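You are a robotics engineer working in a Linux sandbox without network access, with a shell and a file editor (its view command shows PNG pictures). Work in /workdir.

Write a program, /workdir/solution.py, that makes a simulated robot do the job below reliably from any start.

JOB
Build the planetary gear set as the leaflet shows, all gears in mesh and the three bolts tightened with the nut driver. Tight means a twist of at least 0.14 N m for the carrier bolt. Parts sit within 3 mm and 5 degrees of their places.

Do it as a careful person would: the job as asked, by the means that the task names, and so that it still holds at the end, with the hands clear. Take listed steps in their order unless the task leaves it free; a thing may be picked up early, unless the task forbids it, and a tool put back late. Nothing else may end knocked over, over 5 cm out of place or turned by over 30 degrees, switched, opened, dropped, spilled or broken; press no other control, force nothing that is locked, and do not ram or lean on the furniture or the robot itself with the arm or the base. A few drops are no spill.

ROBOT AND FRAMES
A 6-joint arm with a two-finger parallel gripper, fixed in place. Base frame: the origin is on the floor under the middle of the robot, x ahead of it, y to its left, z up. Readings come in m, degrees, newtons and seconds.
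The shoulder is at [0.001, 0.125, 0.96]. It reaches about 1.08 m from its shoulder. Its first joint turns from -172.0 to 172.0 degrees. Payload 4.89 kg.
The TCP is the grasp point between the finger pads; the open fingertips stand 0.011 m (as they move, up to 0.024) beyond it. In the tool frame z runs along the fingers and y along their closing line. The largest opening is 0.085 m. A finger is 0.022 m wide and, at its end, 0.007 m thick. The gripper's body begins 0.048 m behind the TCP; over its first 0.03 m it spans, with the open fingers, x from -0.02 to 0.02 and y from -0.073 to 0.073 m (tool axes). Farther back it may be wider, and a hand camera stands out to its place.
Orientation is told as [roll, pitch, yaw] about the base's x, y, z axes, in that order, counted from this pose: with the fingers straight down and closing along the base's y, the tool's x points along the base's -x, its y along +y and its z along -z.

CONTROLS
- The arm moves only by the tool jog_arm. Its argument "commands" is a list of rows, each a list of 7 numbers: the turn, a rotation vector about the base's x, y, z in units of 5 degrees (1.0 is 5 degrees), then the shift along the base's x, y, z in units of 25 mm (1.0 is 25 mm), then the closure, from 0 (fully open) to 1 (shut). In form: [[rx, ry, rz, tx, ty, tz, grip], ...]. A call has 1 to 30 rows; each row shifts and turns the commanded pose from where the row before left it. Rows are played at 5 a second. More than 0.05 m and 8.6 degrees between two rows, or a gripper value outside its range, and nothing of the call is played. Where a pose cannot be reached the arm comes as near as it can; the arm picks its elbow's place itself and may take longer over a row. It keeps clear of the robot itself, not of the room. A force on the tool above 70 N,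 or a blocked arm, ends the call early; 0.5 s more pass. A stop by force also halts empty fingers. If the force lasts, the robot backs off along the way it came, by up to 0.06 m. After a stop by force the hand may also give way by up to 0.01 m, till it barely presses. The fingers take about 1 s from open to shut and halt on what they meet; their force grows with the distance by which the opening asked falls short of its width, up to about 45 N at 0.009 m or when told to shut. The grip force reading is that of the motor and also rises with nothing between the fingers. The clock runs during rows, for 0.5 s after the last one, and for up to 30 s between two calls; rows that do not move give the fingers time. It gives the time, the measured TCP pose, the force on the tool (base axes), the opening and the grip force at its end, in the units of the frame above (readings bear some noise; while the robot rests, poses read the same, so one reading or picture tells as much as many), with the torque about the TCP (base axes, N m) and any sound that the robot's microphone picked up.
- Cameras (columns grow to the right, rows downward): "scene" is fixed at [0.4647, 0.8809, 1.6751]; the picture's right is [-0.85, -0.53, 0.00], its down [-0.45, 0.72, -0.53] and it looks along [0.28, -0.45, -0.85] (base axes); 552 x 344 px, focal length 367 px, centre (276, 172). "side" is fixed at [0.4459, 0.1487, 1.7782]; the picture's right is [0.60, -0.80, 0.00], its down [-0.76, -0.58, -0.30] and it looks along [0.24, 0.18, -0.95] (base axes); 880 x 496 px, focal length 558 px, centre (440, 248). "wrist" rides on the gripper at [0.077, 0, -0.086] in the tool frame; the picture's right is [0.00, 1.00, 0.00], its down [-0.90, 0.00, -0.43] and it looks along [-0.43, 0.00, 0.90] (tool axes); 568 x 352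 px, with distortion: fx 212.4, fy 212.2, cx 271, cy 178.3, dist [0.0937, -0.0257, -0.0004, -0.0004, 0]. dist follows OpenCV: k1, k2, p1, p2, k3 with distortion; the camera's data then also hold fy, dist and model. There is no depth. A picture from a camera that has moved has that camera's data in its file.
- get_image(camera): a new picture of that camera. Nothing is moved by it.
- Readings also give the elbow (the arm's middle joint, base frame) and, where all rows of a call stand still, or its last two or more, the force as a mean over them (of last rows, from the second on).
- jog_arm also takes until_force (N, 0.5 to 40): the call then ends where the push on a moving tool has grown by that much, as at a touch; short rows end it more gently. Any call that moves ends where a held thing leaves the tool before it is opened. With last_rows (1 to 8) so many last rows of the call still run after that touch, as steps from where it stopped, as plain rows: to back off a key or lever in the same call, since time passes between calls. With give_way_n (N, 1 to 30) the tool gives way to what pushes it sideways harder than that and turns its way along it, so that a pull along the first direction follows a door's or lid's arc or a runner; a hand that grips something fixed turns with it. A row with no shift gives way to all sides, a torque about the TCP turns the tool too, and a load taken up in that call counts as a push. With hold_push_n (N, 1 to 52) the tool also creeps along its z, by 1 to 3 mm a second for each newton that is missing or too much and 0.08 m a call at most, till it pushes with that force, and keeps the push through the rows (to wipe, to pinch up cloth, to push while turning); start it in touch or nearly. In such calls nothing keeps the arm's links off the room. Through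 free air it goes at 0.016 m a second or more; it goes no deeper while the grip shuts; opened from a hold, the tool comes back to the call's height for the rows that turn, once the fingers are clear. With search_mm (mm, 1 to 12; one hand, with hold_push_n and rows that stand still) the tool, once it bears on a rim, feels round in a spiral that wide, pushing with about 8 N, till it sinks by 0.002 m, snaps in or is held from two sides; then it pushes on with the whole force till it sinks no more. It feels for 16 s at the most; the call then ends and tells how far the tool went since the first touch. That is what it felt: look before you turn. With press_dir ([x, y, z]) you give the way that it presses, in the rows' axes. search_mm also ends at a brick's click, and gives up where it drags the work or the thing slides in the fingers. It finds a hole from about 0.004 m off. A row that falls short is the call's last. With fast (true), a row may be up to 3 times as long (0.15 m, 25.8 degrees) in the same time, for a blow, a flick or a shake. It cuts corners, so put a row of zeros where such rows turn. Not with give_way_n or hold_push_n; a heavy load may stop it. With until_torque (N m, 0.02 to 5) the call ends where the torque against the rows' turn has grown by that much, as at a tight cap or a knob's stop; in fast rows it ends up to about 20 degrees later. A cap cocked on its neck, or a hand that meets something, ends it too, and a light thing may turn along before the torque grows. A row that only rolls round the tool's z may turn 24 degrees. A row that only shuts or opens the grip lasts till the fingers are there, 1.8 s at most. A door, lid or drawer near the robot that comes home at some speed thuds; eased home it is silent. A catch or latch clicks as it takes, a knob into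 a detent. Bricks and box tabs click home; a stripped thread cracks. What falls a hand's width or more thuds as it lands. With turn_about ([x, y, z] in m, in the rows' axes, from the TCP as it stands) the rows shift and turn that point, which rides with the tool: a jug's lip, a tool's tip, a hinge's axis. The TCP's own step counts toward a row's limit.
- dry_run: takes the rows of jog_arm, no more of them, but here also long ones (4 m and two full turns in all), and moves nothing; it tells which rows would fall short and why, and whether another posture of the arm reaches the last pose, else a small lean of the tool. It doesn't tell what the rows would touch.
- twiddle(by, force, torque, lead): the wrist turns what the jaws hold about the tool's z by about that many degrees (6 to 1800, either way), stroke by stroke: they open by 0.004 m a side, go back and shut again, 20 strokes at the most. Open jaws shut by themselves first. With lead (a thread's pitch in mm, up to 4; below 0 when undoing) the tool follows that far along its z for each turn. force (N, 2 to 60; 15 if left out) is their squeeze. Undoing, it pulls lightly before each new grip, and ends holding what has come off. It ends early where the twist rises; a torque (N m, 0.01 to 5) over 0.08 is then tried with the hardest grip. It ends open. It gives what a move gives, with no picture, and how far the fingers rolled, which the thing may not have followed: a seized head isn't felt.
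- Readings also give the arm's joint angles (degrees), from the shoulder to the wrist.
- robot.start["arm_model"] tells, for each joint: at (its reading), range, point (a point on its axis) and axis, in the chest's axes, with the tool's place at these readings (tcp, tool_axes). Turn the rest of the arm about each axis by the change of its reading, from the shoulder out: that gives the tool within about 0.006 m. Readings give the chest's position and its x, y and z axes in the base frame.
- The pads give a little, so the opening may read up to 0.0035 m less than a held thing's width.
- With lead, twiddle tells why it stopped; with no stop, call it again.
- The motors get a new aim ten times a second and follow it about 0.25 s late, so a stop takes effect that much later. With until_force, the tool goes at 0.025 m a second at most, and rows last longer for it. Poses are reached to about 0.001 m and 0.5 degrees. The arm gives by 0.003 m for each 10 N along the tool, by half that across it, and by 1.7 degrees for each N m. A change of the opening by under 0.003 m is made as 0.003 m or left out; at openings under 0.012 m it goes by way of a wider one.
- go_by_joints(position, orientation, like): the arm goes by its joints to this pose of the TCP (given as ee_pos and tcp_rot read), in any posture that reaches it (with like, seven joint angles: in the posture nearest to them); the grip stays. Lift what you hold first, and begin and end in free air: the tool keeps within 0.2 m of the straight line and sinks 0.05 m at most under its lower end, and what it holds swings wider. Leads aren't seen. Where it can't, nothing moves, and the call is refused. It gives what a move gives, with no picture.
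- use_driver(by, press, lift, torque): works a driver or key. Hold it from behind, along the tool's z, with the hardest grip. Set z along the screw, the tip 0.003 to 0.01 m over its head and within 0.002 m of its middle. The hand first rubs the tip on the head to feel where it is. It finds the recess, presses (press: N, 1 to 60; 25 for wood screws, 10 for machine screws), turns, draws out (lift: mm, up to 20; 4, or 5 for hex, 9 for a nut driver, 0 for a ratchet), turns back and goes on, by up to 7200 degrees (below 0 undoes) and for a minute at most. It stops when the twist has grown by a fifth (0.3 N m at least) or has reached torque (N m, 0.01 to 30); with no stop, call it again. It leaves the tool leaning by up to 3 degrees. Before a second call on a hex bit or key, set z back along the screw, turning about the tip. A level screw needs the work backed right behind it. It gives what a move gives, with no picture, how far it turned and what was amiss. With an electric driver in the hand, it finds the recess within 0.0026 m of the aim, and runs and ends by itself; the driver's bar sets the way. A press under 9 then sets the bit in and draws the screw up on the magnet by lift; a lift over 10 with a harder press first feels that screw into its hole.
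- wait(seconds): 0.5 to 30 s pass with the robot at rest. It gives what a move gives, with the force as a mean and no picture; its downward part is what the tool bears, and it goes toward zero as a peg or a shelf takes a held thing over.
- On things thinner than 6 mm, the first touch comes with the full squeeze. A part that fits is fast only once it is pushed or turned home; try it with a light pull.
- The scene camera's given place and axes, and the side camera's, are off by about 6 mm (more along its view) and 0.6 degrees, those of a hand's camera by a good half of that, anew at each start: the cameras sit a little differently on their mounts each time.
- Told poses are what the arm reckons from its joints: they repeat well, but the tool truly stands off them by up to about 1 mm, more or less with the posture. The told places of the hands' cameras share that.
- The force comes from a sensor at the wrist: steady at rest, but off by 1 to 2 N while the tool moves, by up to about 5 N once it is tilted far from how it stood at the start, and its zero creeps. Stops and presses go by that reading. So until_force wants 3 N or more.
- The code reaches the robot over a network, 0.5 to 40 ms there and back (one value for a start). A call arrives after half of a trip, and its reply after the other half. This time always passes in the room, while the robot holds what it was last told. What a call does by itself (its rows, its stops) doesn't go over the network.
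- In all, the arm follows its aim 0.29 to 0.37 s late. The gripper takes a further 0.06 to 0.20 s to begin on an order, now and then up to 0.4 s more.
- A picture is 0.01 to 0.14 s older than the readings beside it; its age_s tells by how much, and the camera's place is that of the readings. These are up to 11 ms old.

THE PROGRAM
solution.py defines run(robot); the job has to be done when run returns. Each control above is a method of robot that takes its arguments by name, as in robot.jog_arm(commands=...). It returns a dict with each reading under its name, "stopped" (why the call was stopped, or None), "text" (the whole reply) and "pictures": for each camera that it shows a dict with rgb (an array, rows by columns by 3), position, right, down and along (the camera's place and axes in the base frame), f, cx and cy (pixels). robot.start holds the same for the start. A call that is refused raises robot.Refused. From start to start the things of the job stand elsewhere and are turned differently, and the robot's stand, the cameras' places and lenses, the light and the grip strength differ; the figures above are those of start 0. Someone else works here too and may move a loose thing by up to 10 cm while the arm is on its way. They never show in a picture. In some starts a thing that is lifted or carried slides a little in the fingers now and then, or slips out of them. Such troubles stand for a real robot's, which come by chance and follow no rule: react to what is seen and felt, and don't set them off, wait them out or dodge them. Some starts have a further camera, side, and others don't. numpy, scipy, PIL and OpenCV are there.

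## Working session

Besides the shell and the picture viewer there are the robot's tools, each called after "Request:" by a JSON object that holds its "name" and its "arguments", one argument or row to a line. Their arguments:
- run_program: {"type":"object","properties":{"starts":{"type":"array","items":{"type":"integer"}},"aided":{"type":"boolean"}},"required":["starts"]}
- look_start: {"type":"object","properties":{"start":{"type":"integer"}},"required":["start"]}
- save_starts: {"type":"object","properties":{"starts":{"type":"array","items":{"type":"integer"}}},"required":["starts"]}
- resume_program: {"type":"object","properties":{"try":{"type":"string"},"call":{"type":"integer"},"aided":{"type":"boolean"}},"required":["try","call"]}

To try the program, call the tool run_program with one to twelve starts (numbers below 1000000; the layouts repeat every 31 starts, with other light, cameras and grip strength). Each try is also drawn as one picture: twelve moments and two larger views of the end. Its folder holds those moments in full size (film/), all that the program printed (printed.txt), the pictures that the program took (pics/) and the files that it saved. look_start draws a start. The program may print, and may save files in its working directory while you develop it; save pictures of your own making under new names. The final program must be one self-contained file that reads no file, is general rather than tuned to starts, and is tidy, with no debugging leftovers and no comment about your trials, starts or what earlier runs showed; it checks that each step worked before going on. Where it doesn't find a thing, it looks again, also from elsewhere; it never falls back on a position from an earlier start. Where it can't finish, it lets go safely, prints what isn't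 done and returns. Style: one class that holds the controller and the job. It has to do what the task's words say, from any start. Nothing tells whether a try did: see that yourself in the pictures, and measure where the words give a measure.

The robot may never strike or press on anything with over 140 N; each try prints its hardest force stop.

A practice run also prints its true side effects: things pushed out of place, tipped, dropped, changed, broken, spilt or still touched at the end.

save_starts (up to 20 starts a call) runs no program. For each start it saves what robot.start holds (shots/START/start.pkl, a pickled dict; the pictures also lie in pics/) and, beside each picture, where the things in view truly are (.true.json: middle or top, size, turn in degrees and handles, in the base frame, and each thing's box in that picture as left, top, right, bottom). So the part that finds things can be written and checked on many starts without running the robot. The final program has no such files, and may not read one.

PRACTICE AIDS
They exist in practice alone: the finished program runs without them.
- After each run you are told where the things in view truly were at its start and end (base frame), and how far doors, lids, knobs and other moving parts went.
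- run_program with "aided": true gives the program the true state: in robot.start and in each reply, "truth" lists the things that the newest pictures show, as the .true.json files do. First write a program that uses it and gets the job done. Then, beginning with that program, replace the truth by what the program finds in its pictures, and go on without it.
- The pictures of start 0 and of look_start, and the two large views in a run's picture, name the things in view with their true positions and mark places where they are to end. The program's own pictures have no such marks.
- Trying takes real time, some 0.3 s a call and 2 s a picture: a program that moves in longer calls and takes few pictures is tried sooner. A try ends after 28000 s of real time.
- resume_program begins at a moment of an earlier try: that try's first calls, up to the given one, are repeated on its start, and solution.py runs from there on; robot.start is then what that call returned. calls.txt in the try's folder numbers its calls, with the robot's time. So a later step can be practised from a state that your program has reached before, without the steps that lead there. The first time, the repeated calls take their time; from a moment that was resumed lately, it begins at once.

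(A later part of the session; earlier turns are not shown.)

```bash
cd /workdir && cat src/c_vision.py src/d_survey.py
```

```text
# ---------------------------------------------------------------- pictures

def project(view, points):
    """Pixel positions of points of the base frame."""
    local = (points - view.eye) @ view.axes.T
    depth = np.maximum(local[..., 2], 1.0)
    x, y = local[..., 0] / depth, local[..., 1] / depth
    k1, k2, p1, p2, k3 = view.dist
    r2 = np.minimum(x * x + y * y, 3.0)
    gain = 1 + r2 * (k1 + r2 * (k2 + r2 * k3))
    u = x * gain + 2 * p1 * x * y + p2 * (r2 + 2 * x * x)
    v = y * gain + 2 * p2 * x * y + p1 * (r2 + 2 * y * y)
    return np.stack([view.cx + view.fx * u, view.cy + view.fy * v], axis=-1)


def sample(image, pixels, outside=0.0):
    """Interpolated values of an image at pixel positions."""
    where = [pixels[..., 1], pixels[..., 0]]
    if image.ndim == 2:
        return ndimage.map_coordinates(image, where, order=1, cval=outside)
    return np.stack([sample(image[..., k], pixels, outside) for k in range(image.shape[2])], axis=-1)


def mounted(view, mount):
    """A view whose camera stands at its told place, corrected by the mount's shift and turn."""
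    return changed(view, eye=view.told.origin + mount[:3] @ view.told.axes,
                   axes=Rotation.from_rotvec(mount[3:], degrees=True).as_matrix() @ view.told.axes)


def edges_of(image):
    """An image with its grain and a field whose complex values hold twice the angle of its edges."""
    slope = (cv2.Sobel(image, cv2.CV_32F, 1, 0) + 1j * cv2.Sobel(image, cv2.CV_32F, 0, 1)) / 8
    power = (np.abs(slope) ** 2).sum(axis=2)
    grain = float(np.sqrt(np.median(power))) + 0.3
    field = (slope ** 2).sum(axis=2) / (power + (2.5 * grain) ** 2)
    return dict(image=image, grain=grain, edges=field.astype(np.complex64))


def make_view(picture, mount):
    """A picture with its camera, its colour ratios against the green bench and its edges."""
    left, _, right = np.linalg.svd([picture["right"], picture["down"], picture["along"]])
    image = cv2.GaussianBlur(picture["rgb"].astype(np.float32), (0, 0), 0.7)
    logs = np.log(image + 8)
    red, blue, light = logs[..., 0] - logs[..., 1], logs[..., 2] - logs[..., 1], logs.mean(axis=2)
    green = (red < -0.08) & (blue < 0) & (red + blue < -0.25)
    red, blue = (ratio - (np.median(ratio[green]) if green.any() else -0.25) for ratio in (red, blue))
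    view = Record(
        told=frame(1000 * np.asarray(picture["position"]), left @ right),
        fx=picture["f"], fy=picture.get("fy", picture["f"]), cx=picture["cx"], cy=picture["cy"],
        dist=picture.get("dist", np.zeros(5)), red=red, blue=blue, light=light,
        clear=np.pad(np.ones((len(red) - 4, len(red[0]) - 4), np.float32), 2),
        hues=edges_of(np.dstack([25 * light, 100 * red, 60 * blue])), **edges_of(image))
    return mounted(view, mount)


def suited(views, kind):
    """The views with the edges that show a kind best: brass shows by its hue, and shadows have none."""
    return [changed(view, **view.hues) for view in views] if kind.colour == "brass" else views


def hidden(view, solids):
    """A copy of a view in which the outlines of these convex point sets count as unseen."""
    clear = view.clear.copy()
    for points in solids:
        hull = cv2.convexHull(np.clip(project(view, points), -4000, 4000).round().astype(np.int32))
        cv2.fillConvexPoly(clear, hull, 0.0)
        cv2.polylines(clear, [hull], True, 0.0, 2)
    return changed(view, clear=clear)


def covered(points, eye, shape):
    """Which points the round pieces of a shape hide from an eye, all in the shape's frame."""
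    hides = np.zeros(len(points), bool)
    rays = eye - points
    climbs = np.where(np.abs(rays[:, 2]) < 1e-6, 1e-6, rays[:, 2])
    for piece in shape:
        if piece.bottom is None or piece.radius is None:
            continue
        ends = (np.array([[piece.bottom + 0.3], [piece.top - 0.3]]) - points[:, 2]) / climbs
        enter, leave = np.clip(np.sort(ends, axis=0), 0, 1)
        starts, runs = (points - piece.middle)[:, :2], rays[:, :2]
        closest = np.clip(-(starts * runs).sum(axis=1) / ((runs ** 2).sum(axis=1) + 1e-9), enter, leave)
        near, first, last = (np.linalg.norm(starts + share[:, None] * runs, axis=1) for share in (closest, enter, leave))
        hides |= (leave > enter) & (near < piece.radius - 0.4) & (np.maximum(first, last) > piece.inner + 0.4)
    return hides


def outline(shape, pose, view):
    """The visible edges of a shape: points in its own frame, their pixels and their outward directions."""
    eye = (view.eye - pose.origin) @ pose.axes
    rows = []
    for piece in (piece for piece in shape if piece.weight > 0):
        walled = piece.bottom is not None and piece.radius is not None
        for z, facing in ((piece.top, 1), (piece.bottom, -1))[:1 + walled]:
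            points = piece.rim + z * UP
            face_seen = facing * (eye[2] - z) > 0
            wall_seen = ((eye - points) * piece.normals).sum(axis=1) > 0
            weights = np.where(wall_seen != face_seen, 1.0, 0.5 * face_seen) if walled else np.full(len(points), face_seen)
            rows.append((points, np.cross(UP, piece.normals), piece.normals,
                         np.full(len(points), piece.dark), weights * piece.weight))
        if walled:
            heights = np.arange(piece.bottom + 0.5, piece.top, 0.8)[:, None] * UP
            for side in np.outer([1, -1], unit(np.cross(UP, eye - piece.middle))):
                count = len(heights)
                rows.append((piece.middle + piece.radius * side + heights, np.tile(UP, (count, 1)),
                             np.tile(side, (count, 1)), np.zeros(count, bool), np.full(count, piece.weight)))
    columns = [np.concatenate(column) for column in zip(*rows)]
    keep = (columns[-1] > 0) & ~covered(columns[0], eye, shape)
    points, tangents, normals, dark, weights = (column[keep] for column in columns)
    pixels, ahead, outward = project(view, to_world(pose, [points, points + 0.1 * tangents, points + 0.1 * normals]))
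    across = unit(ahead - pixels)[:, ::-1] * [1, -1]
    across *= np.where((across * (outward - pixels)).sum(axis=1) < 0, -1, 1)[:, None]
    return Record(points=points, pixels=pixels, across=across, dark=dark, weights=weights)


def agreement(view, pixels, across, weights):
    """Mean agreement, from -1 to 1, of the picture's edges with model edges at these pixels."""
    height, width = view.clear.shape
    columns = np.clip(pixels[..., 0].round().astype(int), 0, width - 1)
    rows = np.clip(pixels[..., 1].round().astype(int), 0, height - 1)
    seen = view.clear[rows, columns] * weights
    match = (view.edges[rows, columns] * (across[:, 0] - 1j * across[:, 1]) ** 2).real
    return (match * seen).sum(axis=-1) / np.maximum(seen.sum(axis=-1), 0.35 * weights.sum() + 1e-9)


def search(views, shape, guesses, radius, step=1.0):
    """The best of these poses, each shifted level by up to radius."""
    ticks = np.arange(-int(radius / step), int(radius / step) + 1) * step
    shifts = corners(ticks, ticks, (0,))
    shifts = shifts[np.linalg.norm(shifts, axis=1) <= radius]
    scores = np.zeros((len(guesses), len(shifts)))
    for (row, pose), view in itertools.product(enumerate(guesses), views):
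        edges = outline(shape, pose, view)
        pixels = project(view, to_world(pose, edges.points) + shifts[:, None])
        scores[row] += agreement(view, pixels, edges.across, edges.weights)
    row, column = np.unravel_index(scores.argmax(), scores.shape)
    return frame(guesses[row].origin + shifts[column], guesses[row].axes)


def nearest_edges(view, edges, reach):
    """For each model point, the place of the picture's edge across it, and a weight."""
    ticks = np.arange(-reach - 1, reach + 1.01, 0.25)
    lines = edges.pixels[:, None] + ticks[:, None] * edges.across[:, None]
    profile = sample(view.image, lines)
    steps, ticks = profile[:, 6:] - profile[:, :-6], ticks[3:-3]
    strength = np.linalg.norm(steps, axis=2) * (~edges.dark[:, None] | (steps.sum(axis=2) > 0))
    peaks = (strength[:, 1:-1] >= strength[:, :-2]) & (strength[:, 1:-1] > strength[:, 2:])
    merit = peaks * strength[:, 1:-1] * np.exp(-0.5 * (ticks[1:-1] / (0.6 * reach)) ** 2)
    rows, best = np.arange(len(merit)), merit.argmax(axis=1) + 1
    before, peak, after = (strength[rows, best + k] for k in (-1, 0, 1))
    offsets = ticks[best] + 0.125 * (before - after) / np.minimum(before - 2 * peak + after, -1e-6)
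    usable = (merit.max(axis=1) > 0) & (sample(view.clear, lines).min(axis=1) > 0.99)
    weights = usable * edges.weights * np.clip(peak / (6 * view.grain) - 0.3, 0, 1)
    return edges.pixels + (usable * offsets)[:, None] * edges.across, weights


def score_of(views, shape, pose):
    outlines = [outline(shape, pose, view) for view in views]
    return float(np.mean([agreement(view, edges.pixels, edges.across, edges.weights)
                          for view, edges in zip(views, outlines)]))


def refine(views, shape, pose, slack, pivot=None):
    """Fits a shape to the edges in some views.

    slack says how far the pose may be off: along x, y, z and about x, y, z.
    """
    def posed(change):
        return nudged(pose, change * slack, pivot)

    def misses(change):
        moved = posed(change)
        return np.concatenate([((project(view, to_world(moved, edges.points)) - places) * edges.across).sum(axis=1)
                               for view, edges, (places, _) in zip(views, outlines, matches)])

    change = np.zeros(6)
    for reach in (2.5, 2.0, 1.5, 1.5):
        outlines = [outline(shape, posed(change), view) for view in views]
        matches = [nearest_edges(view, edges, reach) for view, edges in zip(views, outlines)]
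        trust = np.concatenate([weights for _, weights in matches])
        errors = misses(change)
        slopes = np.stack([(misses(change + 0.01 * row) - errors) / 0.01 for row in np.eye(6)], axis=1)
        step = np.zeros(6)
        for _ in range(4):
            weighted = slopes.T * trust / (1 + ((errors + slopes @ step) / (0.25 * reach)) ** 2)
            step = -np.linalg.solve(weighted @ slopes + np.eye(6), weighted @ errors + change)
        change += step
    return posed(change)


def fit_mount(views, poses, marks):
    """The camera's true mount and a part's pose, from the poses at which it appears in several views."""
    pixels = [project(view, to_world(pose, marks)) for view, pose in zip(views, poses)]
    level = frame(poses[0].origin, turned(spin_of(poses[0])))
    slack = np.array([8, 8, 8, 0.05, 0.05, 5, 4, 4, 5, 0.4, 0.4, 0.4])

    def misses(change):
        points = to_world(nudged(level, (change * slack)[:6]), marks)
        errors = [project(mounted(view, (change * slack)[6:]), points) - seen for view, seen in zip(views, pixels)]
        return np.concatenate([np.ravel(errors) / 0.5, change])

    change = optimize.least_squares(misses, np.zeros(12), loss="soft_l1").x * slack
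    return change[6:], nudged(level, change[:6])


def tooth_phase(views, pose, teeth):
    """The angle of a gear's teeth about its axis, in its own frame, and how clearly they show."""
    angles = np.arange(720) * 0.5
    span = len(angles) // teeth.count
    total, seen = 0j, 1.0
    for view, radius in itertools.product(views, teeth.radii):
        pixels = project(view, to_world(pose, circle(radius, teeth.z, len(angles))))
        clear = ndimage.minimum_filter1d(sample(view.clear, pixels) > 0.99, span, mode="wrap")
        values = sample(view.light, pixels) + 1.5 * sample(view.red, pixels)
        values -= ndimage.uniform_filter1d(values, span, mode="wrap")
        total += (clear * values * np.exp(1j * np.radians(teeth.count * angles))).sum()
        seen += clear.sum()
    return np.degrees(np.angle(total)) / teeth.count, abs(total) / seen

# ---------------------------------------------------------------- the bench from above

def chart_of(low, high, cell):
    """A grid of square cells over a part of the level plane."""
    xs, ys = (np.arange(low[k], high[k], cell, dtype=np.float32) for k in (0, 1))
    points = np.stack([*np.meshgrid(xs, ys), np.zeros((len(ys), len(xs)), np.float32)], axis=-1)
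    return Record(low=np.array(low[:2], float), cell=cell, points=points, size=points.shape[:2])


def cells_of(chart, points):
    """The column and row of the cells in which these points lie."""
    cells = ((np.asarray(points)[..., :2] - chart.low) / chart.cell).round().astype(np.int32)
    return np.clip(cells, 0, np.array(chart.size[::-1], np.int32) - 1)


def look_up(chart, values, points):
    cells = cells_of(chart, points)
    return values[cells[..., 1], cells[..., 0]]


def area_of(chart, points):
    """The cells within the convex outline of some points."""
    return cv2.fillConvexPoly(np.zeros(chart.size, np.uint8), cv2.convexHull(cells_of(chart, points)), 1) > 0


def depth_within(chart, area):
    """The distance of each cell of an area from its border."""
    return chart.cell * cv2.distanceTransform(area.astype(np.uint8), cv2.DIST_L2, 5)


def largest_patch(area):
    labels, count = ndimage.label(area)
    if count == 0:
        return area
    return labels == 1 + np.bincount(labels.ravel())[1:].argmax()


def colours_at(views, chart, height):
    """For each view, the colour ratios and the light of a level plane, and the cells that it sees well."""
    points = chart.points + np.float32(height * UP)
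    for view in views:
        pixels = project(view, points).astype(np.float32)
        layers = cv2.remap(np.dstack([view.red, view.blue, view.light, view.clear]), pixels, None, cv2.INTER_LINEAR)
        seen = (layers[..., 3] > 0.99) & (level_gap(points, view.eye) < 1.4 * (view.eye[2] - height))
        yield layers[..., 0], layers[..., 1], layers[..., 2], seen


def bare_bench(views, chart, height):
    """The cells in which any view sees the bench top itself."""
    bare = np.zeros(chart.size, bool)
    for red, blue, _, seen in colours_at(views, chart, height):
        bare |= seen & (np.hypot(red, blue) < 0.11)
    return largest_patch(depth_within(chart, bare) > 1.5 * chart.cell)


def colour_maps(views, chart, height):
    """Maps, from 0 to 1, of how much each cell shows the colours that the things have."""
    tests = (("steel", 8, lambda red, blue, light: np.minimum(np.hypot(red, blue) / 0.25, (0.55 - red) / 0.15)),
             ("wood", 8, lambda red, blue, light: (red - 0.35) / 0.15),
             ("brass", 12, lambda red, blue, light: (-blue - 0.355 * red) / 0.25),
             ("bronze", 12, lambda red, blue, light: (red - 0.62) / 0.15),
             ("dark", 12, lambda red, blue, light: -light / 0.8),
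             ("blue", 85, lambda red, blue, light: (blue - red - 0.4) / 0.3))
    maps = {}
    for lift, group in itertools.groupby(tests, key=lambda test: test[1]):
        group, count = list(group), np.full(chart.size, 0.01, np.float32)
        for red, blue, light, seen in colours_at(views, chart, height + lift):
            bench = seen & (np.hypot(red, blue) < 0.11)
            light = light - (np.median(light[bench]) if bench.any() else 0)
            count += seen
            for name, _, test in group:
                maps[name] = maps.get(name, 0) + seen * np.clip(test(red, blue, light), 0, 1)
        for name, _, _ in group:
            maps[name] = (maps[name] / count).astype(np.float32)
    return maps


def likely_spots(chart, colour, band, count):
    """The places where a colour fills a band of radii and not what lies round that band."""
    ticks = np.arange(-int((band[1] + 10) / chart.cell), int((band[1] + 10) / chart.cell) + 1) * chart.cell
    radii = np.hypot(*np.meshgrid(ticks, ticks))
    inside = (radii >= band[0]) & (radii <= band[1])
    around = (radii >= band[0] - 20) & (radii <= band[1] + 10) & (np.abs(radii - np.clip(radii, *band)) > 4)
    response = cv2.filter2D(colour, -1, (inside / inside.sum() - around / around.sum()).astype(np.float32))
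    spots = []
    while len(spots) < count and response.max() > 0.06:
        spots.append(chart.points[np.unravel_index(response.argmax(), chart.size)].astype(float))
        response[level_gap(chart.points, spots[-1]) < band[1] + 8] = 0
    return spots


def best_views(views, point, count=4):
    """Those of the views that show a point from nearest by."""
    showing = [view for view in views if sample(view.clear, project(view, point + circle(12, count=6))).min() > 0.99]
    return sorted(showing, key=lambda view: np.linalg.norm(view.eye - point))[:count]


def recognise(views, kind, shape, guesses, radius):
    """The thing of a kind that fits the views best near some guessed poses."""
    views = suited(views, kind)
    pose = search(views, shape, guesses, radius, max(1.25, radius / 12))
    lean = 8 if 45 < lean_of(pose) < 135 else 0
    pose = refine(views, shape, pose, (3, 3, 1.5, lean, lean, 8 if kind.period or lean else 0))
    return Record(kind=kind, shape=shape, pose=pose, score=score_of(views, shape, pose), checked=False)


def settled(views, thing, floor):
    """A thing that is fitted anew as resting on a floor, unless it lies on its side and is seen to be propped up."""
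    views, lying = suited(views, thing.kind), 45 < lean_of(thing.pose) < 135
    points = np.vstack(bodies(thing.kind.shape, thing.pose))
    foot = points[points[:, 2].argmin()] if lean_of(thing.pose) > 45 else thing.pose.origin
    ray = foot - views[-1].eye
    shift = ray * (floor - foot[2]) / ray[2]
    lean = 3 * (lying and thing.kind is BOLT)
    slack = (2, 2, 0, lean, lean, 2 * bool(thing.kind.period or lying))
    pose = refine(views, thing.shape, frame(thing.pose.origin + shift, thing.pose.axes), slack, foot + shift)
    score = score_of(views, thing.shape, pose)
    return thing if lying and score < thing.score - 0.12 else changed(thing, pose=pose, score=score)


def floor_at(spot, bench, things):
    """The height of the level surface on which a small thing at this spot rests."""
    for thing in things:
        local = relative(thing.pose, frame(spot)).origin
        if thing.kind is BLOCK and level_gap(RACK_HOLES, local).min() < 7:
            return bench + RACK_TOP - SHANK_LENGTH
        if thing.kind is BLOCK and abs(local[0]) < 105 and abs(local[1]) < 55:
            return bench + (PEG_TOP if level_gap(PEGS, local).min() < 11 else BLOCK_TOP)
        if thing.kind is CARRIER and level_gap(local, ORIGIN) < CARRIER.radius:
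            return bench + CARRIER_FLOOR
    return bench


def find_block(views, chart, wood, bench):
    patch = largest_patch(wood > 0.5)
    if patch.sum() * chart.cell ** 2 < 8000:
        return []
    middle, size, angle = cv2.minAreaRect(chart.points[patch][:, :2].astype(np.float32))
    spot = np.array([*middle, bench])
    guesses = [frame(spot, turned(angle + 90 * (size[0] < size[1]) + turn)) for turn in (0, 180)]
    return [recognise(best_views(views, spot), BLOCK, BLOCK.shape, guesses, 8)]


def find_things(views, chart, bench, fitted):
    """The things on the bench, other than the parts that are fitted to the carrier."""
    wanted = {kind.name: kind.count - sum(part.kind is kind for part in fitted) for kind in KINDS}
    maps = colour_maps(views, chart, bench)
    maps["brass"] = np.maximum(maps["brass"], 0.6 * maps["steel"])
    things = find_block(views, chart, maps["wood"], bench)
    for group in ((CARRIER, RING, PLATE), (DRIVER,), (SUN, PLANET, THRUST), (WASHER,), (NEEDLE, BOLT)):
        count, candidates = sum(wanted[kind.name] for kind in group), []
        for kind in (kind for kind in group if wanted[kind.name]):
            for spot in likely_spots(chart, maps[kind.colour], kind.band, count + 4):
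                spot[2] = floor_at(spot, bench, things)
                near = best_views(views, spot + kind.height / 2 * UP)
                if near:
                    shape, guesses = kind.shape, resting_poses(kind, spot)
                    if kind is CARRIER and fitted:
                        shape, guesses = assembly_shape(fitted), [frame(spot, turned(spin)) for spin in range(0, 360, 6)]
                    candidates.append(recognise(near, kind, shape, guesses, 8))
        for thing in sorted(candidates, key=lambda thing: -thing.score):
            known = sum(other.kind is thing.kind for other in things)
            spare = thing.kind.colour == "brass"
            if thing.score > 0.2 and known < wanted[thing.kind.name] + spare and not any(overlap(thing, other) for other in things):
                things.append(thing)
                gaps = level_gap(chart.points, middle_of(thing))
                reach = STAND_RADIUS if thing.kind is DRIVER else thing.kind.radius + 5
                for colour in maps.values():
                    colour[(gaps < reach) & (gaps > thing.kind.band[0] - 8)] = 0
    return things


def overlap(thing, other):
    """Whether two things would take up the same room."""
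    gap = level_gap(middle_of(thing), middle_of(other))
    if other.kind is BLOCK:
        return thing.kind.radius > 20 and gap < BLOCK.radius
    if other.kind is RING and gap + thing.kind.radius < RING.band[0]:
        return False
    return gap < 0.85 * (thing.kind.radius + other.kind.radius)
```

```bash
cd /workdir && cat src/e_robot.py src/f_grasps.py dev/wrap.py dev/replay.py dev/va.py; cat /tmp/extra.py; nproc
```

```text
# ---------------------------------------------------------------- the arm and the room that it needs

SHOULDER = np.array([60.0, 0.0, 960.0])
UPPER_ARM, FOREARM, WRIST_OFFSET, WRIST_LINK, TOOL_LENGTH, LINK_RADIUS = 425.0, 392.0, 134.0, 100.0, 242.0, 58.0
FULL_OPENING, PAD_WIDTH = 85.0, 22.0
MARGINS = (2, 4, 8, 14, 22)


def arm_at(hand):
    """How far the arm is stretched at a hand pose, the angles of its end joints and the middles of its links."""
    tool = hand_frame(hand)
    wrist = tool.origin - TOOL_LENGTH * tool.axes[:, 2]
    swing = bearing(wrist - SHOULDER) - np.degrees(np.arcsin(WRIST_OFFSET / max(level_gap(wrist, SHOULDER), WRIST_OFFSET)))
    side = heading(swing + 90)
    link = unit(np.cross(tool.axes[:, 2], side))
    end = wrist - WRIST_LINK * link - WRIST_OFFSET * side
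    span = np.linalg.norm(end - SHOULDER)
    inward = unit(SHOULDER - end)
    bend = np.arccos(np.clip((FOREARM ** 2 + span ** 2 - UPPER_ARM ** 2) / (2 * FOREARM * span), -1, 1))
    forearm = np.cos(bend) * inward + np.sin(bend) * np.cross(side, inward)
    links = np.vstack([np.linspace(wrist, wrist - WRIST_LINK * link, 3), end + 0.5 * WRIST_OFFSET * side,
                       np.linspace(end, end + 250 * forearm, 6), wrist + 50 * tool.axes[:, 2]])
    return Record(span=span, swing=swing, twist=bearing(-link @ tool.axes * [1, -1, 1]), links=links)


def reachable(hand, reserve=4.0):
    arm = arm_at(hand)
    return 230 < arm.span < UPPER_ARM + FOREARM - reserve and abs(arm.twist) < 172 - 2 * reserve and abs(arm.swing) < 165


def unwound(hand):
    """The same hand pose, with the yaw at which the last joint takes it."""
    arm = arm_at(hand)
    yaw = arm.swing - arm.twist
    return np.array([*hand[:3], yaw + wrap(hand[3] - yaw), *hand[4:]])


def hand_at(pose):
    """The hand pose of a tool frame."""
    angles = Rotation.from_matrix(pose.axes @ FINGERS_DOWN).as_euler("xyz", degrees=True)
    return unwound(np.concatenate([pose.origin, angles[::-1]]))


def hand_holding(grip, pose):
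    """The hand pose that brings a part to a pose, given the part's pose in the tool frame."""
    return hand_at(compose(pose, relative(grip, frame(ORIGIN))))


def shifted(hand, shift):
    return hand + np.concatenate([shift, np.zeros(3)])


def fingertip(opening):
    """How far the fingertips stand beyond the TCP; they swing on an arc."""
    return float(np.interp(opening, [0, 13, 26, 38, 51, 68, 85], [23.8, 24.1, 23.6, 22.5, 20.6, 16.7, 10.9]))


def loft(first, second, counts):
    """Points that fill the body between two rectangles, each given as (x from, x to, y from, y to, z)."""
    layers = np.linspace(first, second, counts[2])
    return np.vstack([corners(np.linspace(*row[:2], counts[0]), np.linspace(*row[2:4], counts[1]), row[4:]) for row in layers])


@functools.lru_cache(maxsize=None)
def gripper(opening):
    """The fingers and the rest of the hand as convex sets of points in the tool frame."""
    tip, half = fingertip(opening), opening / 2
    knuckle = (-15, 15, half, half + 23, tip - 40)
    joint = (-21, 21, max(half - 12, 0), half + 35, tip - 58)
    finger = [loft((-11, 11, half, half + 7, tip), (-11, 11, half, half + 8, tip - 40), (6, 3, 9)),
              loft((-8, 8, half + 1, half + 11, tip - 8), knuckle, (4, 3, 7))]
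    linkage = [loft(knuckle, joint, (4, 4, 3)), loft(joint, (-21, 21, 0, half + 35, -78), (4, 6, 4))]
    sides = np.array([[1, 1, 1], [1, -1, 1]])
    return Record(
        fingers=[side * points for side in sides for points in finger],
        linkage=[side * points for side in sides for points in linkage],
        body=np.vstack([*(circle(41, z, 20) for z in range(-85, -190, -13)),
                        loft((-54, -35, -20, 20, -83), (-54, -35, -20, 20, -128), (2, 4, 4)),
                        loft((62, 90, -14, 14, -80), (72, 100, -14, 14, -115), (3, 3, 4))]))


def relief_of(chart, surroundings, things):
    """The heights of everything on the bench, widened by each of the margins and by the arm's radius."""
    heights = surroundings.copy()
    solids = [points for thing in things for points in bodies(thing.shape, thing.pose)]
    for points in sorted(solids, key=lambda points: points[:, 2].max()):
        cv2.fillConvexPoly(heights, cv2.convexHull(cells_of(chart, points)), float(points[:, 2].max()))
    heights = np.maximum(heights, surroundings)
    sizes = [2 * int(margin / chart.cell) + 1 for margin in (*MARGINS, LINK_RADIUS)]
    return Record(chart=chart, layers=[cv2.dilate(heights, cv2.getStructuringElement(cv2.MORPH_ELLIPSE, (size, size)))
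                                       for size in sizes])


def lift_needed(relief, hand, opening, level, load=()):
    """How far a hand, with the points of its load, has to rise to keep the margin of this level."""
    tool, parts = hand_frame(hand), gripper(round(opening))
    groups = [(to_world(tool, np.vstack([*parts.fingers, *load])), level),
              (to_world(tool, np.vstack([*parts.linkage, parts.body])) - 4 * UP, min(level + 2, len(MARGINS) - 1)),
              (arm_at(hand).links - LINK_RADIUS * UP, -1)]
    return max((look_up(relief.chart, relief.layers[layer], points) - points[:, 2]).max() for points, layer in groups)


def margin_at(relief, hand, opening):
    """The widest margin that a hand keeps on its way down to a pose, or 0 if it can't get there."""
    margin = 0
    if reachable(hand) and reachable(shifted(hand, 60 * UP)):
        for level, width in enumerate(MARGINS[:-1]):
            if lift_needed(relief, hand, opening, level) > 0:
                break
            margin = width
    return margin


def crowding(thing, hand, opening):
    """A measure of how near the hand comes to the round pieces of a thing; a touch counts as 1."""
    parts = gripper(round(opening))
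    points = to_world(relative(thing.pose, hand_frame(hand)), np.vstack([*parts.fingers, *parts.linkage, parts.body]))
    total = 0.0
    for piece in (piece for piece in thing.shape if piece.bottom is not None and piece.radius):
        radii = level_gap(points, piece.middle)
        total += np.exp(-np.max([radii - piece.radius, piece.inner - radii, points[:, 2] - piece.top], axis=0).min() / 3)
    return total


def pad_chord(drop, pitch):
    """Where a level line, at a height above a pad's lowest corner, enters and leaves the pad."""
    tilt = np.radians(max(abs(pitch), 1e-3))
    behind = drop * np.tan(tilt)
    return -behind, min(drop / np.tan(tilt), PAD_WIDTH / np.cos(tilt) - behind)


def pinching(point, drop, width, yaw, pitch):
    """The hand pose at which the pads meet on a point, with their lowest corners a drop below it."""
    side = 1 if pitch >= 0 else -1
    corner = point - drop * UP + side * np.mean(pad_chord(drop, pitch)) * heading(yaw)
    origin = corner - turned(yaw, pitch) @ FINGERS_DOWN @ [-side * PAD_WIDTH / 2, 0, fingertip(width)]
    return unwound(np.array([*origin, yaw, pitch, 0.0]))


def path_between(start, goal, height_needed):
    """Hand poses that lead from one to another over everything in between, or None."""
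    middle = (start + goal) / 2
    inward = unit((SHOULDER - middle[:3]) * [1, 1, 0])
    for bulge in (0, 60, 140, 240):
        length = level_gap(start, goal) + 2 * bulge
        shares = np.linspace(0, 1, 2 + int(max(length / 30, np.linalg.norm(goal[3:] - start[3:]) / 7.5)))[:, None]
        path = start + shares * (goal - start)
        path[:, :3] += bulge * np.sin(np.pi * shares) * inward
        heights = np.array([max(hand[2], height_needed(hand)) for hand in path])
        steps = np.abs(np.arange(len(path))[:, None] - np.arange(len(path)))
        path[:, 2] = (heights - 15 * np.maximum(steps - 1, 0)).max(axis=1)
        twists = [arm_at(hand).twist for hand in path]
        if all(reachable(hand, 0) for hand in path) and np.abs(np.diff(twists)).max() < 90:
            return path
    return None

# ---------------------------------------------------------------- ways to take a part

FIT, RAISE, MOVE = "fit", "raise", "move"


def grasp_of(thing, purpose, cost, point, drop, yaw, pitch, width=None):
    """A way to take a thing: to fit it, to raise it upright or only to move it to a better place."""
    width = width or thing.kind.grip[0]
    hand = pinching(point, drop, width, yaw, pitch)
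    cost += 0.02 * abs(wrap(yaw - bearing(point - SHOULDER))) + 0.5 * (pitch < 0)
    return Record(purpose=purpose, cost=cost, point=point, hand=hand, width=width)


def upright_grasps(thing, floor):
    kind, spin = thing.kind, spin_of(thing.pose)
    _, contact, tips = kind.grip
    point = to_world(thing.pose, contact * UP)
    drop = min(contact - tips, point[2] - floor - 0.3)
    for yaw in spin + np.arange(0, 360, 12):
        if kind is RING:
            yield from (grasp_of(thing, purpose, cost, point + 66.5 * heading(yaw + turn), drop, yaw, pitch)
                        for turn in (90, -90) for purpose, cost, pitch in ((FIT, 0, 0), (MOVE, 200, 20), (MOVE, 200, -20)))
            continue
        for pitch in (0, 8, -8, 16, -16, 25, -25, 33, -33, 40, -40, 46):
            direct = abs(pitch) < (20 if kind is WASHER else 1)
            yield grasp_of(thing, FIT if direct else MOVE, abs(pitch) + 200 * (not direct), point,
                           drop if direct else min(drop + 2, point[2] - floor - 1, contact - 6.5 * (kind is PLATE)), yaw, pitch)


def inverted_grasps(thing, floor):
    point = to_world(thing.pose, 21 * UP)
    for yaw, pitch in itertools.product(np.arange(0, 360, 12), (0, 15, -15, 30, -30, 42)):
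        yield grasp_of(thing, MOVE, 200 + abs(pitch), point, point[2] - floor - 1, yaw, pitch)


def side_grasps(thing, floor):
    kind, ends = thing.kind, [thing.pose]
    if kind is NEEDLE:
        ends.append(compose(thing.pose, frame(kind.height * UP, turned(pitch=180))))
    for pose in ends:
        yaw = bearing(pose.axes[:, 2])
        depth = min(to_world(pose, kind.side_grip * UP)[2] - floor - 1, kind.radius - 1)
        ways = [(RAISE, 160 - pitch, 0, pitch) for pitch in (60, 53, 46)]
        ways += [(MOVE, 200 + abs(pitch) + abs(wrap(turn, 180)), turn, pitch)
                 for turn in (0, 15, -15, 30, -30, 180, 165, 195, 150, 210) for pitch in (0, 15, -15, 28, -28, 38, -38, 45)]
        for (purpose, cost, turn, pitch), drop in itertools.product(ways, (depth, depth - 2)):
            behind, ahead = pad_chord(drop, pitch)
            point = to_world(pose, (kind.side_grip + (ahead - behind) / 2 - 0.2 * abs(wrap(turn, 180))) * UP)
            grasp = grasp_of(thing, purpose, cost + 3 * (depth - drop), point, drop, yaw + turn, pitch)
            yield changed(grasp, pose=pose)
        for turn, pitch in itertools.product((90, 100, 80, -90, -100, -80), (0, 15, -15, 28, -28, 38, -38, 45)):
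            yield grasp_of(thing, MOVE, 250 + abs(pitch) + 2 * abs(abs(turn) - 90), middle_of(thing), depth,
                           yaw + turn, pitch, kind.height)


def best_grasp(thing, floor, relief):
    """The cheapest way to take a thing that keeps clear of all else, or None."""
    lean = lean_of(thing.pose)
    ways = upright_grasps if lean < 45 else side_grasps if lean < 135 else inverted_grasps
    best = None
    for grasp in sorted(ways(thing, floor), key=lambda grasp: grasp.cost):
        if best and grasp.cost >= best.cost:
            break
        for play, penalty in ((12, 0), (6, 8)):
            margin = margin_at(relief, grasp.hand, grasp.width + play)
            cost = grasp.cost + penalty + {2: 12, 4: 5, 8: 1, 14: 0}.get(margin, np.inf)
            if cost < (best.cost if best else np.inf):
                best = Record(**{"pose": thing.pose, **vars(grasp), "cost": cost, "opening": grasp.width + play})
    return best

# ================= development wrapper (not part of the final file)
import pickle, time, traceback, os
np.set_printoptions(precision=2,suppress=True,linewidth=200)
LOG=open('log.txt','w')
def log(*a): print(*a,file=LOG,flush=True)
TN={'planet carrier':'carrier','bronze thrust washer':'bronze washer','carrier bolt':'bolt'}
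def ov(view,shape,pose,n=240,label='',half=None,dots=True):
    e=outline(shape,pose,view); uv=e.pixels
    if len(uv)==0: uv=project(view,pose.origin[None])
    c=(uv.min(0)+uv.max(0))/2; half=half or max((uv.max(0)-uv.min(0)).max()*0.75,22)
    k=n/2/half; M=np.array([[1/k,0,c[0]-half],[0,1/k,c[1]-half]])
    a=cv2.warpAffine(view.image[:,:,::-1].copy(),M,(n,n),flags=cv2.INTER_CUBIC|cv2.WARP_INVERSE_MAP)
    a=(255*(np.clip(a,0,255)/255.)**0.7).astype(np.uint8)
    if dots:
        for q,ok in list(zip((uv-c+half)*k,sample(view.clear,uv)))[::2]:
            if ok>.5: cv2.circle(a,tuple(np.round(q).astype(int)),1,(255,0,255),-1)
    cv2.putText(a,label,(3,12),0,.4,(0,255,255),1)
    return a
def strip(r): return {**r,'pictures':{c:{a:b for a,b in p.items() if a!='rgb'} for c,p in r.get('pictures',{}).items()}}
class Proxy:
    def __init__(s,robot): s._r=robot; s.start=robot.start; s.Refused=robot.Refused; s.n=0; s.truth=robot.start.get('truth'); s.pics=[]; s.calls=[('start',{},strip(robot.start))]
    def __getattr__(s,name):
        f=getattr(s._r,name)
        def g(**k):
            r=f(**k); s.n+=1; s.calls.append((name,k,strip(r)))
            if name=='get_image':
                s.truth=r.get('truth'); return r
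            s.state={a:r[a] for a in ('ee_pos','tcp_rot','opening') if a in r}
            o={a:b for a,b in k.items() if a!='commands'}
            extra=r['text'].split('chest axes')[-1].split('\n',1)[-1][:400].replace('\n',' | ') if name!='jog_arm' else ''
            log('   #%d %s %s %s t=%.0f'%(s.n,name[:3],len(k.get('commands',[])),o or '',r['time']),np.array(r['ee_pos'])*1000,np.array(r['tcp_rot'][::-1]),'F',r['contact_force'],'M',r['moment'],'op %.1f'%(r['opening']*1000),r['grasp_force'],(r['stopped'] or '').replace('the force on the tool changed by as much as was asked','FORCE').split('; the commanded')[0][:160],r.get('sound') or '','REACH' if 'out of reach' in r['text'] else '',extra)
            return r
        return g
class Dev(GearSetBuilder):
    def __init__(s,robot):
        s.ims=[]; s.t0=time.time(); super().__init__(Proxy(robot)); s.robot.state=robot.start
    def true(s,kind,pose):
        T=[t for t in s.robot.truth or [] if TN.get(t['name'],t['name'])==kind.name]
        if not T: return ''
        m=to_world(pose,kind.height/2*UP); t=min(T,key=lambda t:np.linalg.norm(np.array(t['centre'])*1000-m))
        per=kind.period or (360/kind.teeth.count if kind.teeth else 0)
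        return 'TRUE d=%s tilt %s %s'%(m-np.array(t['centre'])*1000,t['tilt'],'dyaw %.1f'%wrap(spin_of(pose)-t['yaw'],per) if per else '')
    def take_stock(s,views):
        super().take_stock(views)
        log('STOCK #%d'%s.robot.n,len(views),'views;','; '.join('%s %.2f %s L%.0f'%(t.kind.name,t.score,middle_of(t).round().astype(int),lean_of(t.pose)) for t in s.things))
        h=s.relief().layers[0]; cv2.imwrite('relief%d.png'%s.robot.n,cv2.applyColorMap(np.clip(np.sqrt(np.maximum(h-s.bench,0))*18,0,255).astype(np.uint8),cv2.COLORMAP_INFERNO).T.swapaxes(0,2).transpose(1,0,2)[::-1,::-1])
    def calibrate(s,v):
        super().calibrate(v); log('CALIBRATED',s.mount,s.bench)
    def measure(s,thing,views):
        old=middle_of(thing)
        try: super().measure(thing,views)
        finally:
            for v in views[-(3 if len(views)>2 else 1):]: s.ims.append(ov(v,thing.shape,thing.pose,label='#%d %s %.2f'%(s.robot.n,thing.kind.name[:8],thing.score)))
        log('MEASURE #%d'%s.robot.n,thing.kind.name,'%.2f'%thing.score,middle_of(thing),'moved',middle_of(thing)-old,'lean %.1f spin %.1f'%(lean_of(thing.pose),spin_of(thing.pose)),s.true(thing.kind,thing.pose))
    def pick(s,thing,g):
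        log('PICK #%d'%s.robot.n,thing.kind.name,g.purpose,'cost %.1f'%g.cost,g.hand,g.opening); super().pick(thing,g)
    def check_grip(s,views):
        old=s.held.grip
        try: super().check_grip(views)
        finally:
            if s.held:
                new=s.held.grip; k=s.held.kind; w=compose(views[-1].tool,new)
                log('GRIP #%d'%s.robot.n,k.name,new.origin,'change',new.origin-old.origin,Rotation.from_matrix(new.axes@old.axes.T).as_rotvec(degrees=True),'score %.2f'%score_of(suited(views[-1:],k),k.shape,w),s.true(k,w))
                s.ims.append(ov(views[-1],k.shape,w,label='#%d held'%s.robot.n))
    def planet_phase(s,views):
        r=super().planet_phase(views); c=s.the(CARRIER)
        log('PHASE %.1f'%r,np.array([tooth_phase(views,compose(c.pose,frame(pin+GEAR_SEAT*UP)),PLANET.teeth) for pin in PINS]).ravel()); return r
    def look(s):
        s.view=super().look(); return s.view
    def confirm(s,kind,seat):
        try: super().confirm(kind,seat)
        finally:
            w=compose(s.the(CARRIER).pose,seat)
            s.ims.append(ov(s.view,kind.shape,w,label='#%d seated?'%s.robot.n,half=max(45,kind.radius*2.2)))
            log('CONFIRM #%d'%s.robot.n,kind.name,len(s.fitted),s.true(kind,w),'real %.0fs'%(time.time()-s.t0))
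        s.checkpoint()
    def checkpoint(s):
        st={k:v for k,v in vars(s).items() if k not in('robot','ims','view','reply','t0')}
        st['things']=[(t.kind.name,{a:b for a,b in vars(t).items() if a not in('kind','shape')}) for t in s.things]
        st['fitted']=[(p.kind.name,p.seat) for p in s.fitted]
        st['chart']=(s.chart.low,s.chart.low+np.array(s.chart.size[::-1])*s.chart.cell-0.01,s.chart.cell)
        st['held']=s.held and (s.held.kind.name,{a:b for a,b in vars(s.held).items() if a!='kind'})
        st['heads']=[t.shape is BOLT_HEAD for t in s.things]; log('CK',s.robot.n)
        pickle.dump(st,open('ck%d.pkl'%s.robot.n,'wb'))
    def restore(s,path):
        st=pickle.load(open(path,'rb')); K={k.name:k for k in KINDS}; vars(s).update(st)
        s.robot.n=int(path.split('ck')[-1][:-4]); s.read(s.robot.start); s.aim=s.hand.copy(); s.aim[4:]=0; s.chart=chart_of(*st['chart'])
        s.fitted=[Record(kind=K[n],seat=p) for n,p in st['fitted']]
        s.things=[Record(kind=K[n],shape=assembly_shape(s.fitted) if n=='carrier' else K[n].shape,**d) for n,d in st['things']]
        if s.held: s.held=Record(kind=K[s.held[0]],**s.held[1]); s.aim=st['aim']
        for t,h in zip(s.things,st.get('heads',[])):
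            if h: t.shape=BOLT_HEAD
    def finish_log(s):
        ims=s.ims
        for i in range(0,len(ims),28):
            part=ims[i:i+28]
            while len(part)%7: part.append(part[0]*0)
            cv2.imwrite('sheet%d.png'%(i//28),np.vstack([np.hstack(part[j:j+7]) for j in range(0,len(part),7)]))
        pickle.dump(s.robot.calls,open('calls.pkl','wb')); pickle.dump(s.mount,open('mount.pkl','wb'))
def run(robot):
    d=Dev(robot)
    try: main(d)
    except Exception:
        log(traceback.format_exc()); print(traceback.format_exc()[-300:])
    finally:
        log('END real %.0fs cpu %.0fs'%(time.time()-d.t0,time.process_time())); d.finish_log()
def main(d): d.build()
"""replay(run, upto=None, own=False) -> (G, d): plays recorded replies into the current code."""
import sys,os,glob,pickle,traceback,numpy as np
from PIL import Image
class End(BaseException): pass
def calls_of(run):
    run=glob.glob('/workdir/runs/'+run+'*')[0]
    calls=pickle.load(open(run+'/calls.pkl','rb'))
    files=sorted(glob.glob(run+'/pics/*_wrist.png'),key=lambda f:int(os.path.basename(f).split('_')[0]))
    i=0
    for name,k,r in calls:
        if r['pictures']:
            if 'wrist' in r['pictures']: stem=files[i][:-len('wrist.png')]; i+=1
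            for c,p in r['pictures'].items(): p['file']=stem+c+'.png'
    return run,calls
def with_rgb(r):
    for p in r['pictures'].values(): p['rgb']=np.array(Image.open(p['file']).convert('RGB'))
    return r
class Fake:
    class Refused(Exception): pass
    def __init__(s,calls,upto): s.calls=calls; s.i=0; s.start=with_rgb(calls[0][2]); s.upto=upto or len(calls)-1
    def __getattr__(s,name):
        def g(**k):
            s.i+=1
            if s.i>s.upto: print('END at',s.i,name); raise End()
            n,k0,r=s.calls[s.i]
            if n!=name: print('DIVERGED at',s.i,name,n); raise End()
            return with_rgb(r)
        return g
def code(run=None):
    src=open(run+'/solution.py').read() if run else '\n'.join(open(f).read() for f in sorted(glob.glob('/workdir/src/*.py')))+open('/workdir/dev/wrap.py').read()
    os.makedirs('/tmp/rp',exist_ok=True); os.chdir('/tmp/rp'); open('sol.py','w').write(src)
    G={'__name__':'sol'}; exec(compile(src,'/tmp/rp/sol.py','exec'),G); return G
def replay(run,upto=None,own=False,main=None):
    run,calls=calls_of(run); G=code(run if own else None)
    d=G['Dev'](Fake(calls,upto)); G['frames']=[]
    try: (main or G['main'])(d)
    except BaseException as e:
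        if not isinstance(e,End): traceback.print_exc(limit=-3)
        tb=e.__traceback__; G['frames']={}
        while tb: G['frames'][tb.tb_frame.f_code.co_name]=tb.tb_frame.f_locals; tb=tb.tb_next
    return G,d
def views_at(run,nums):
    run,calls=calls_of(run); mount=pickle.load(open(run+'/mount.pkl','rb')); out=[]
    for n in nums:
        st=[c[2] for c in calls[:n] if 'ee_pos' in c[2] and c[0]!='get_image'][-1]; r=with_rgb(calls[n][2])
        hand=np.r_[np.array(st['ee_pos'])*1000,st['tcp_rot'][::-1]]; tool=hand_frame(hand); P=gripper(round(st['opening']*1000))
        v=hidden(make_view(r['pictures']['wrist'],mount),[to_world(tool,p) for p in P.fingers+P.linkage]); out.append(changed(v,tool=tool,truth=r.get('truth'),opening=st['opening']*1000))
    return out

def main(d):
    d.restore('/workdir/runs/018_start3/ck407.pkl')
    def tr():
        d.look(); log('real %.0f'%(time.time()-d.t0),[(t['centre'],t['yaw'],t['tilt'],t['foot_top_z']) for t in d.robot.truth if ('bolt' in t['name'] and t['tilt']<40) or 'driver' in t['name']])
    sw=arm_at(d.aim).swing; log('swing',sw)
    for i in range(8):
        top=np.array([762.6,299.4,879.0,sw+150,0,0])
        d.move(np.array([*top[:3],d.aim[3],0,0])); d.follow(list(np.linspace(d.aim,top,15)[1:]))
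        step=20 if i<4 else 5
        for part in range(1 if i<4 else 2):
            ok=d.play([d.aim-np.array([0,0,0,step*k,0,0]) for k in range(1,16 if i<4 else 31)],hold_push_n=8,until_torque=0.15)
            d.aim[2]=d.hand[2]
            if not ok: break
        tr()
        if not ok:
            d.read(d.robot.wait(seconds=0.6)); d.checkpoint(); break
2
```

```bash
cd /workdir && cut -c1-260 runs/020_start3/log.txt; cat runs/020_start3/calls.txt | tail -45 | cut -c1-220; ls runs/020_start3 runs/020_start3/*
```

```text
swing 12.671224843656457
   #408 jog 2  t=660 [762.5 299.4 878.7] [31.   0.1  0. ] F [-0.4, -0.3, -0.9] M [0.04, -0.09, -0.02] op 29.6 36.6    
   #409 jog 15  t=663 [762.6 299.5 879.1] [162.3   0.1   0.3] F [-0.7, 0.4, -0.9] M [-0.06, -0.12, -0.02] op 29.6 37.1    
   #410 jog 15 {'hold_push_n': 8, 'until_torque': 0.15} t=667 [763.3 299.8 867.8] [-137.6    0.2    0. ] F [-0.7, 0.0, 7.3] M [-0.08, 0.01, 0.0] op 29.6 36.6    
real 28 [([0.763, 0.299, 0.835], 157.0, 0, [0.782, 0.888])]
   #412 jog 2  t=668 [762.9 299.8 874.8] [-137.8    0.3    0. ] F [-0.4, 0.5, -1.3] M [-0.08, -0.07, -0.02] op 29.6 36.5    
   #413 jog 15  t=672 [762.4 299.4 878. ] [162.7   0.    0.2] F [-0.5, 0.3, -1.6] M [-0.03, -0.09, -0.03] op 29.6 36.8    
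   #414 jog 15 {'hold_push_n': 8, 'until_torque': 0.15} t=676 [763.1 299.5 873.8] [-137.4    0.2   -0.1] F [-1.6, 0.0, 7.6] M [-0.13, 0.01, 0.0] op 29.6 36.7    
real 64 [([0.763, 0.3, 0.776], 11.0, 0, [0.764, 0.789]), ([0.762, 0.299, 0.841], 157.0, 0, [0.788, 0.894])]
   #416 jog 2  t=677 [762.9 299.6 874.9] [-137.5    0.2   -0.1] F [-0.4, 0.5, -1.2] M [-0.07, -0.08, -0.02] op 29.6 36.7    
   #417 jog 15  t=680 [762.8 299.5 877.8] [162.8  -0.1   0. ] F [-0.9, 0.3, -1.8] M [-0.04, -0.15, -0.02] op 29.6 36.9    
   #418 jog 15 {'hold_push_n': 8, 'until_torque': 0.15} t=684 [763.1 299.8 866.1] [-137.4    0.    -0.1] F [-1.8, -0.1, 5.7] M [-0.08, 0.0, -0.01] op 29.6 36.8    
real 95 [([0.762, 0.299, 0.833], 157.0, 0, [0.78, 0.886])]
   #420 jog 2  t=685 [762.7 299.6 874.8] [-137.5    0.    -0.1] F [-0.6, 0.7, -1.4] M [-0.09, -0.1, -0.04] op 29.6 36.3    
   #421 jog 15  t=689 [763.3 299.2 878.4] [162.5   0.    0.2] F [-0.5, 0.6, -1.2] M [-0.08, -0.09, -0.03] op 29.6 37.0    
   #422 jog 15 {'hold_push_n': 8, 'until_torque': 0.15} t=692 [763.  299.7 872.1] [-137.5    0.2    0. ] F [-1.9, 0.2, 6.8] M [-0.14, 0.02, 0.01] op 29.6 37.1    
real 127 [([0.763, 0.3, 0.775], -156.0, 0, [0.762, 0.788]), ([0.762, 0.299, 0.839], 157.0, 1, [0.786, 0.892])]
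   #424 jog 2  t=694 [762.1 299.3 874.9] [-137.2    0.2    0. ] F [-0.1, 0.4, -1.7] M [-0.05, -0.03, -0.02] op 29.6 36.9    
   #425 jog 15  t=697 [762.2 299.3 877.6] [162.8   0.2   0.3] F [0.0, 0.2, -1.5] M [-0.02, -0.02, -0.04] op 29.6 36.8    
   #426 jog 30 {'hold_push_n': 8, 'until_torque': 0.15} t=704 [762.4 299.6 865. ] [12.6  0.   0.1] F [-2.3, -0.1, 7.2] M [-0.08, 0.02, 0.0] op 29.6 36.8    
   #427 jog 30 {'hold_push_n': 8, 'until_torque': 0.15} t=711 [762.8 300.  864.6] [-137.1    0.3    0.2] F [0.5, 0.7, 8.7] M [-0.03, 0.04, 0.0] op 29.6 36.8    
real 228 [([0.762, 0.299, 0.832], 157.0, 1, [0.779, 0.885])]
   #429 jog 2  t=712 [761.9 299.4 874.4] [-137.     0.2    0.2] F [-0.2, 0.4, -1.8] M [-0.04, -0.05, -0.03] op 29.6 36.7    
   #430 jog 15  t=716 [762.4 299.1 877. ] [162.7  -0.1   0.1] F [-0.1, 0.3, -1.3] M [-0.04, -0.02, -0.02] op 29.6 37.1    
   #431 jog 30 {'hold_push_n': 8, 'until_torque': 0.15} t=722 [762.7 299.1 871.1] [12.8  0.1  0.2] F [-1.4, -0.1, 7.1] M [-0.07, 0.06, 0.0] op 29.6 36.5    
   #432 jog 30 {'hold_push_n': 8, 'until_torque': 0.15} t=729 [762.7 299.1 870.7] [-137.1    0.3   -0.1] F [-0.8, 0.7, 8.8] M [-0.07, 0.0, 0.0] op 29.6 36.6    
real 325 [([0.763, 0.3, 0.773], -5.0, 0, [0.761, 0.786]), ([0.762, 0.299, 0.838], 157.0, 1, [0.785, 0.891])]
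   #434 jog 2  t=730 [762.6 299.3 874.3] [-137.2    0.3   -0.1] F [-0.4, 0.1, -1.0] M [0.0, -0.08, -0.02] op 29.6 37.3    
   #435 jog 15  t=734 [762.6 299.4 876.9] [162.7   0.1   0.3] F [-0.1, 0.4, -0.7] M [-0.06, -0.03, -0.02] op 29.6 37.0    
   #436 jog 30 {'hold_push_n': 8, 'until_torque': 0.15} t=740 [762.5 299.3 870.4] [12.7 -0.1  0.1] F [-0.7, 0.3, 6.6] M [-0.01, -0.07, -0.02] op 29.6 36.6    
   #437 jog 30 {'hold_push_n': 8, 'until_torque': 0.15} t=747 [763.2 299.9 862.9] [-136.    -0.1    0.1] F [-0.1, 0.3, -0.9] M [0.02, -0.08, -0.02] op 29.6 36.8 stopped in row 30: the torque grew by the amount asked   
real 428 [([0.762, 0.299, 0.83], 158.0, 0, [0.777, 0.883])]
   #439 wai 0 {'seconds': 0.6} t=749 [763.2 299.9 863. ] [-135.8   -0.1    0.1] F [-0.3, 0.2, -1.3] M [-0.03, -0.07, -0.01] op 29.6 36.8    : [[1.0, 0.0, 0.0], [0.0, 1.0, 0.0], [0.0, 0.0, 1.0]]
CK 439
END real 436s cpu 1s
395 645.0 s jog_arm
396 646.2 s jog_arm
397 647.5 s jog_arm
398 647.5 s get_image
399 649.0 s jog_arm
400 649.1 s get_image
401 653.8 s jog_arm
402 653.9 s get_image
403 655.9 s jog_arm
404 655.9 s get_image
405 657.5 s jog_arm
406 658.5 s jog_arm
407 658.5 s get_image
408 659.6 s jog_arm
409 663.3 s jog_arm
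410 666.9 s jog_arm
411 667.0 s get_image
412 668.1 s jog_arm
413 671.8 s jog_arm
414 675.6 s jog_arm
415 675.6 s get_image
416 676.7 s jog_arm
417 680.4 s jog_arm
418 684.1 s jog_arm
419 684.1 s get_image
420 685.2 s jog_arm
421 688.9 s jog_arm
422 692.5 s jog_arm
423 692.5 s get_image
424 693.7 s jog_arm
425 697.3 s jog_arm
426 704.0 s jog_arm
427 710.7 s jog_arm
428 710.7 s get_image
429 711.8 s jog_arm
430 715.5 s jog_arm
431 722.2 s jog_arm
432 728.8 s jog_arm
433 728.8 s get_image
434 730.0 s jog_arm
435 733.6 s jog_arm
436 740.3 s jog_arm
437 747.4 s jog_arm
438 747.4 s get_image
439 748.6 s wait
runs/020_start3/calls.pkl
runs/020_start3/calls.txt
runs/020_start3/ck439.pkl
runs/020_start3/film.png
runs/020_start3/log.txt
runs/020_start3/mount.pkl
runs/020_start3/printed.txt
runs/020_start3/solution.py

runs/020_start3:
calls.pkl
calls.txt
ck439.pkl
film
film.png
log.txt
mount.pkl
pics
printed.txt
solution.py

runs/020_start3/film:
00_659s.png
01_659s.png
02_694s.png
03_694s.png
04_694s.png
05_694s.png
06_734s.png
07_734s.png
08_734s.png
09_734s.png
10_749s.png
11_749s.png

runs/020_start3/pics:
461_wrist.json
461_wrist.png
465_wrist.json
465_wrist.png
469_wrist.json
469_wrist.png
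473_wrist.json
473_wrist.png
477_wrist.json
477_wrist.png
483_wrist.json
483_wrist.png
488_wrist.json
488_wrist.png
494_wrist.json
494_wrist.png
```

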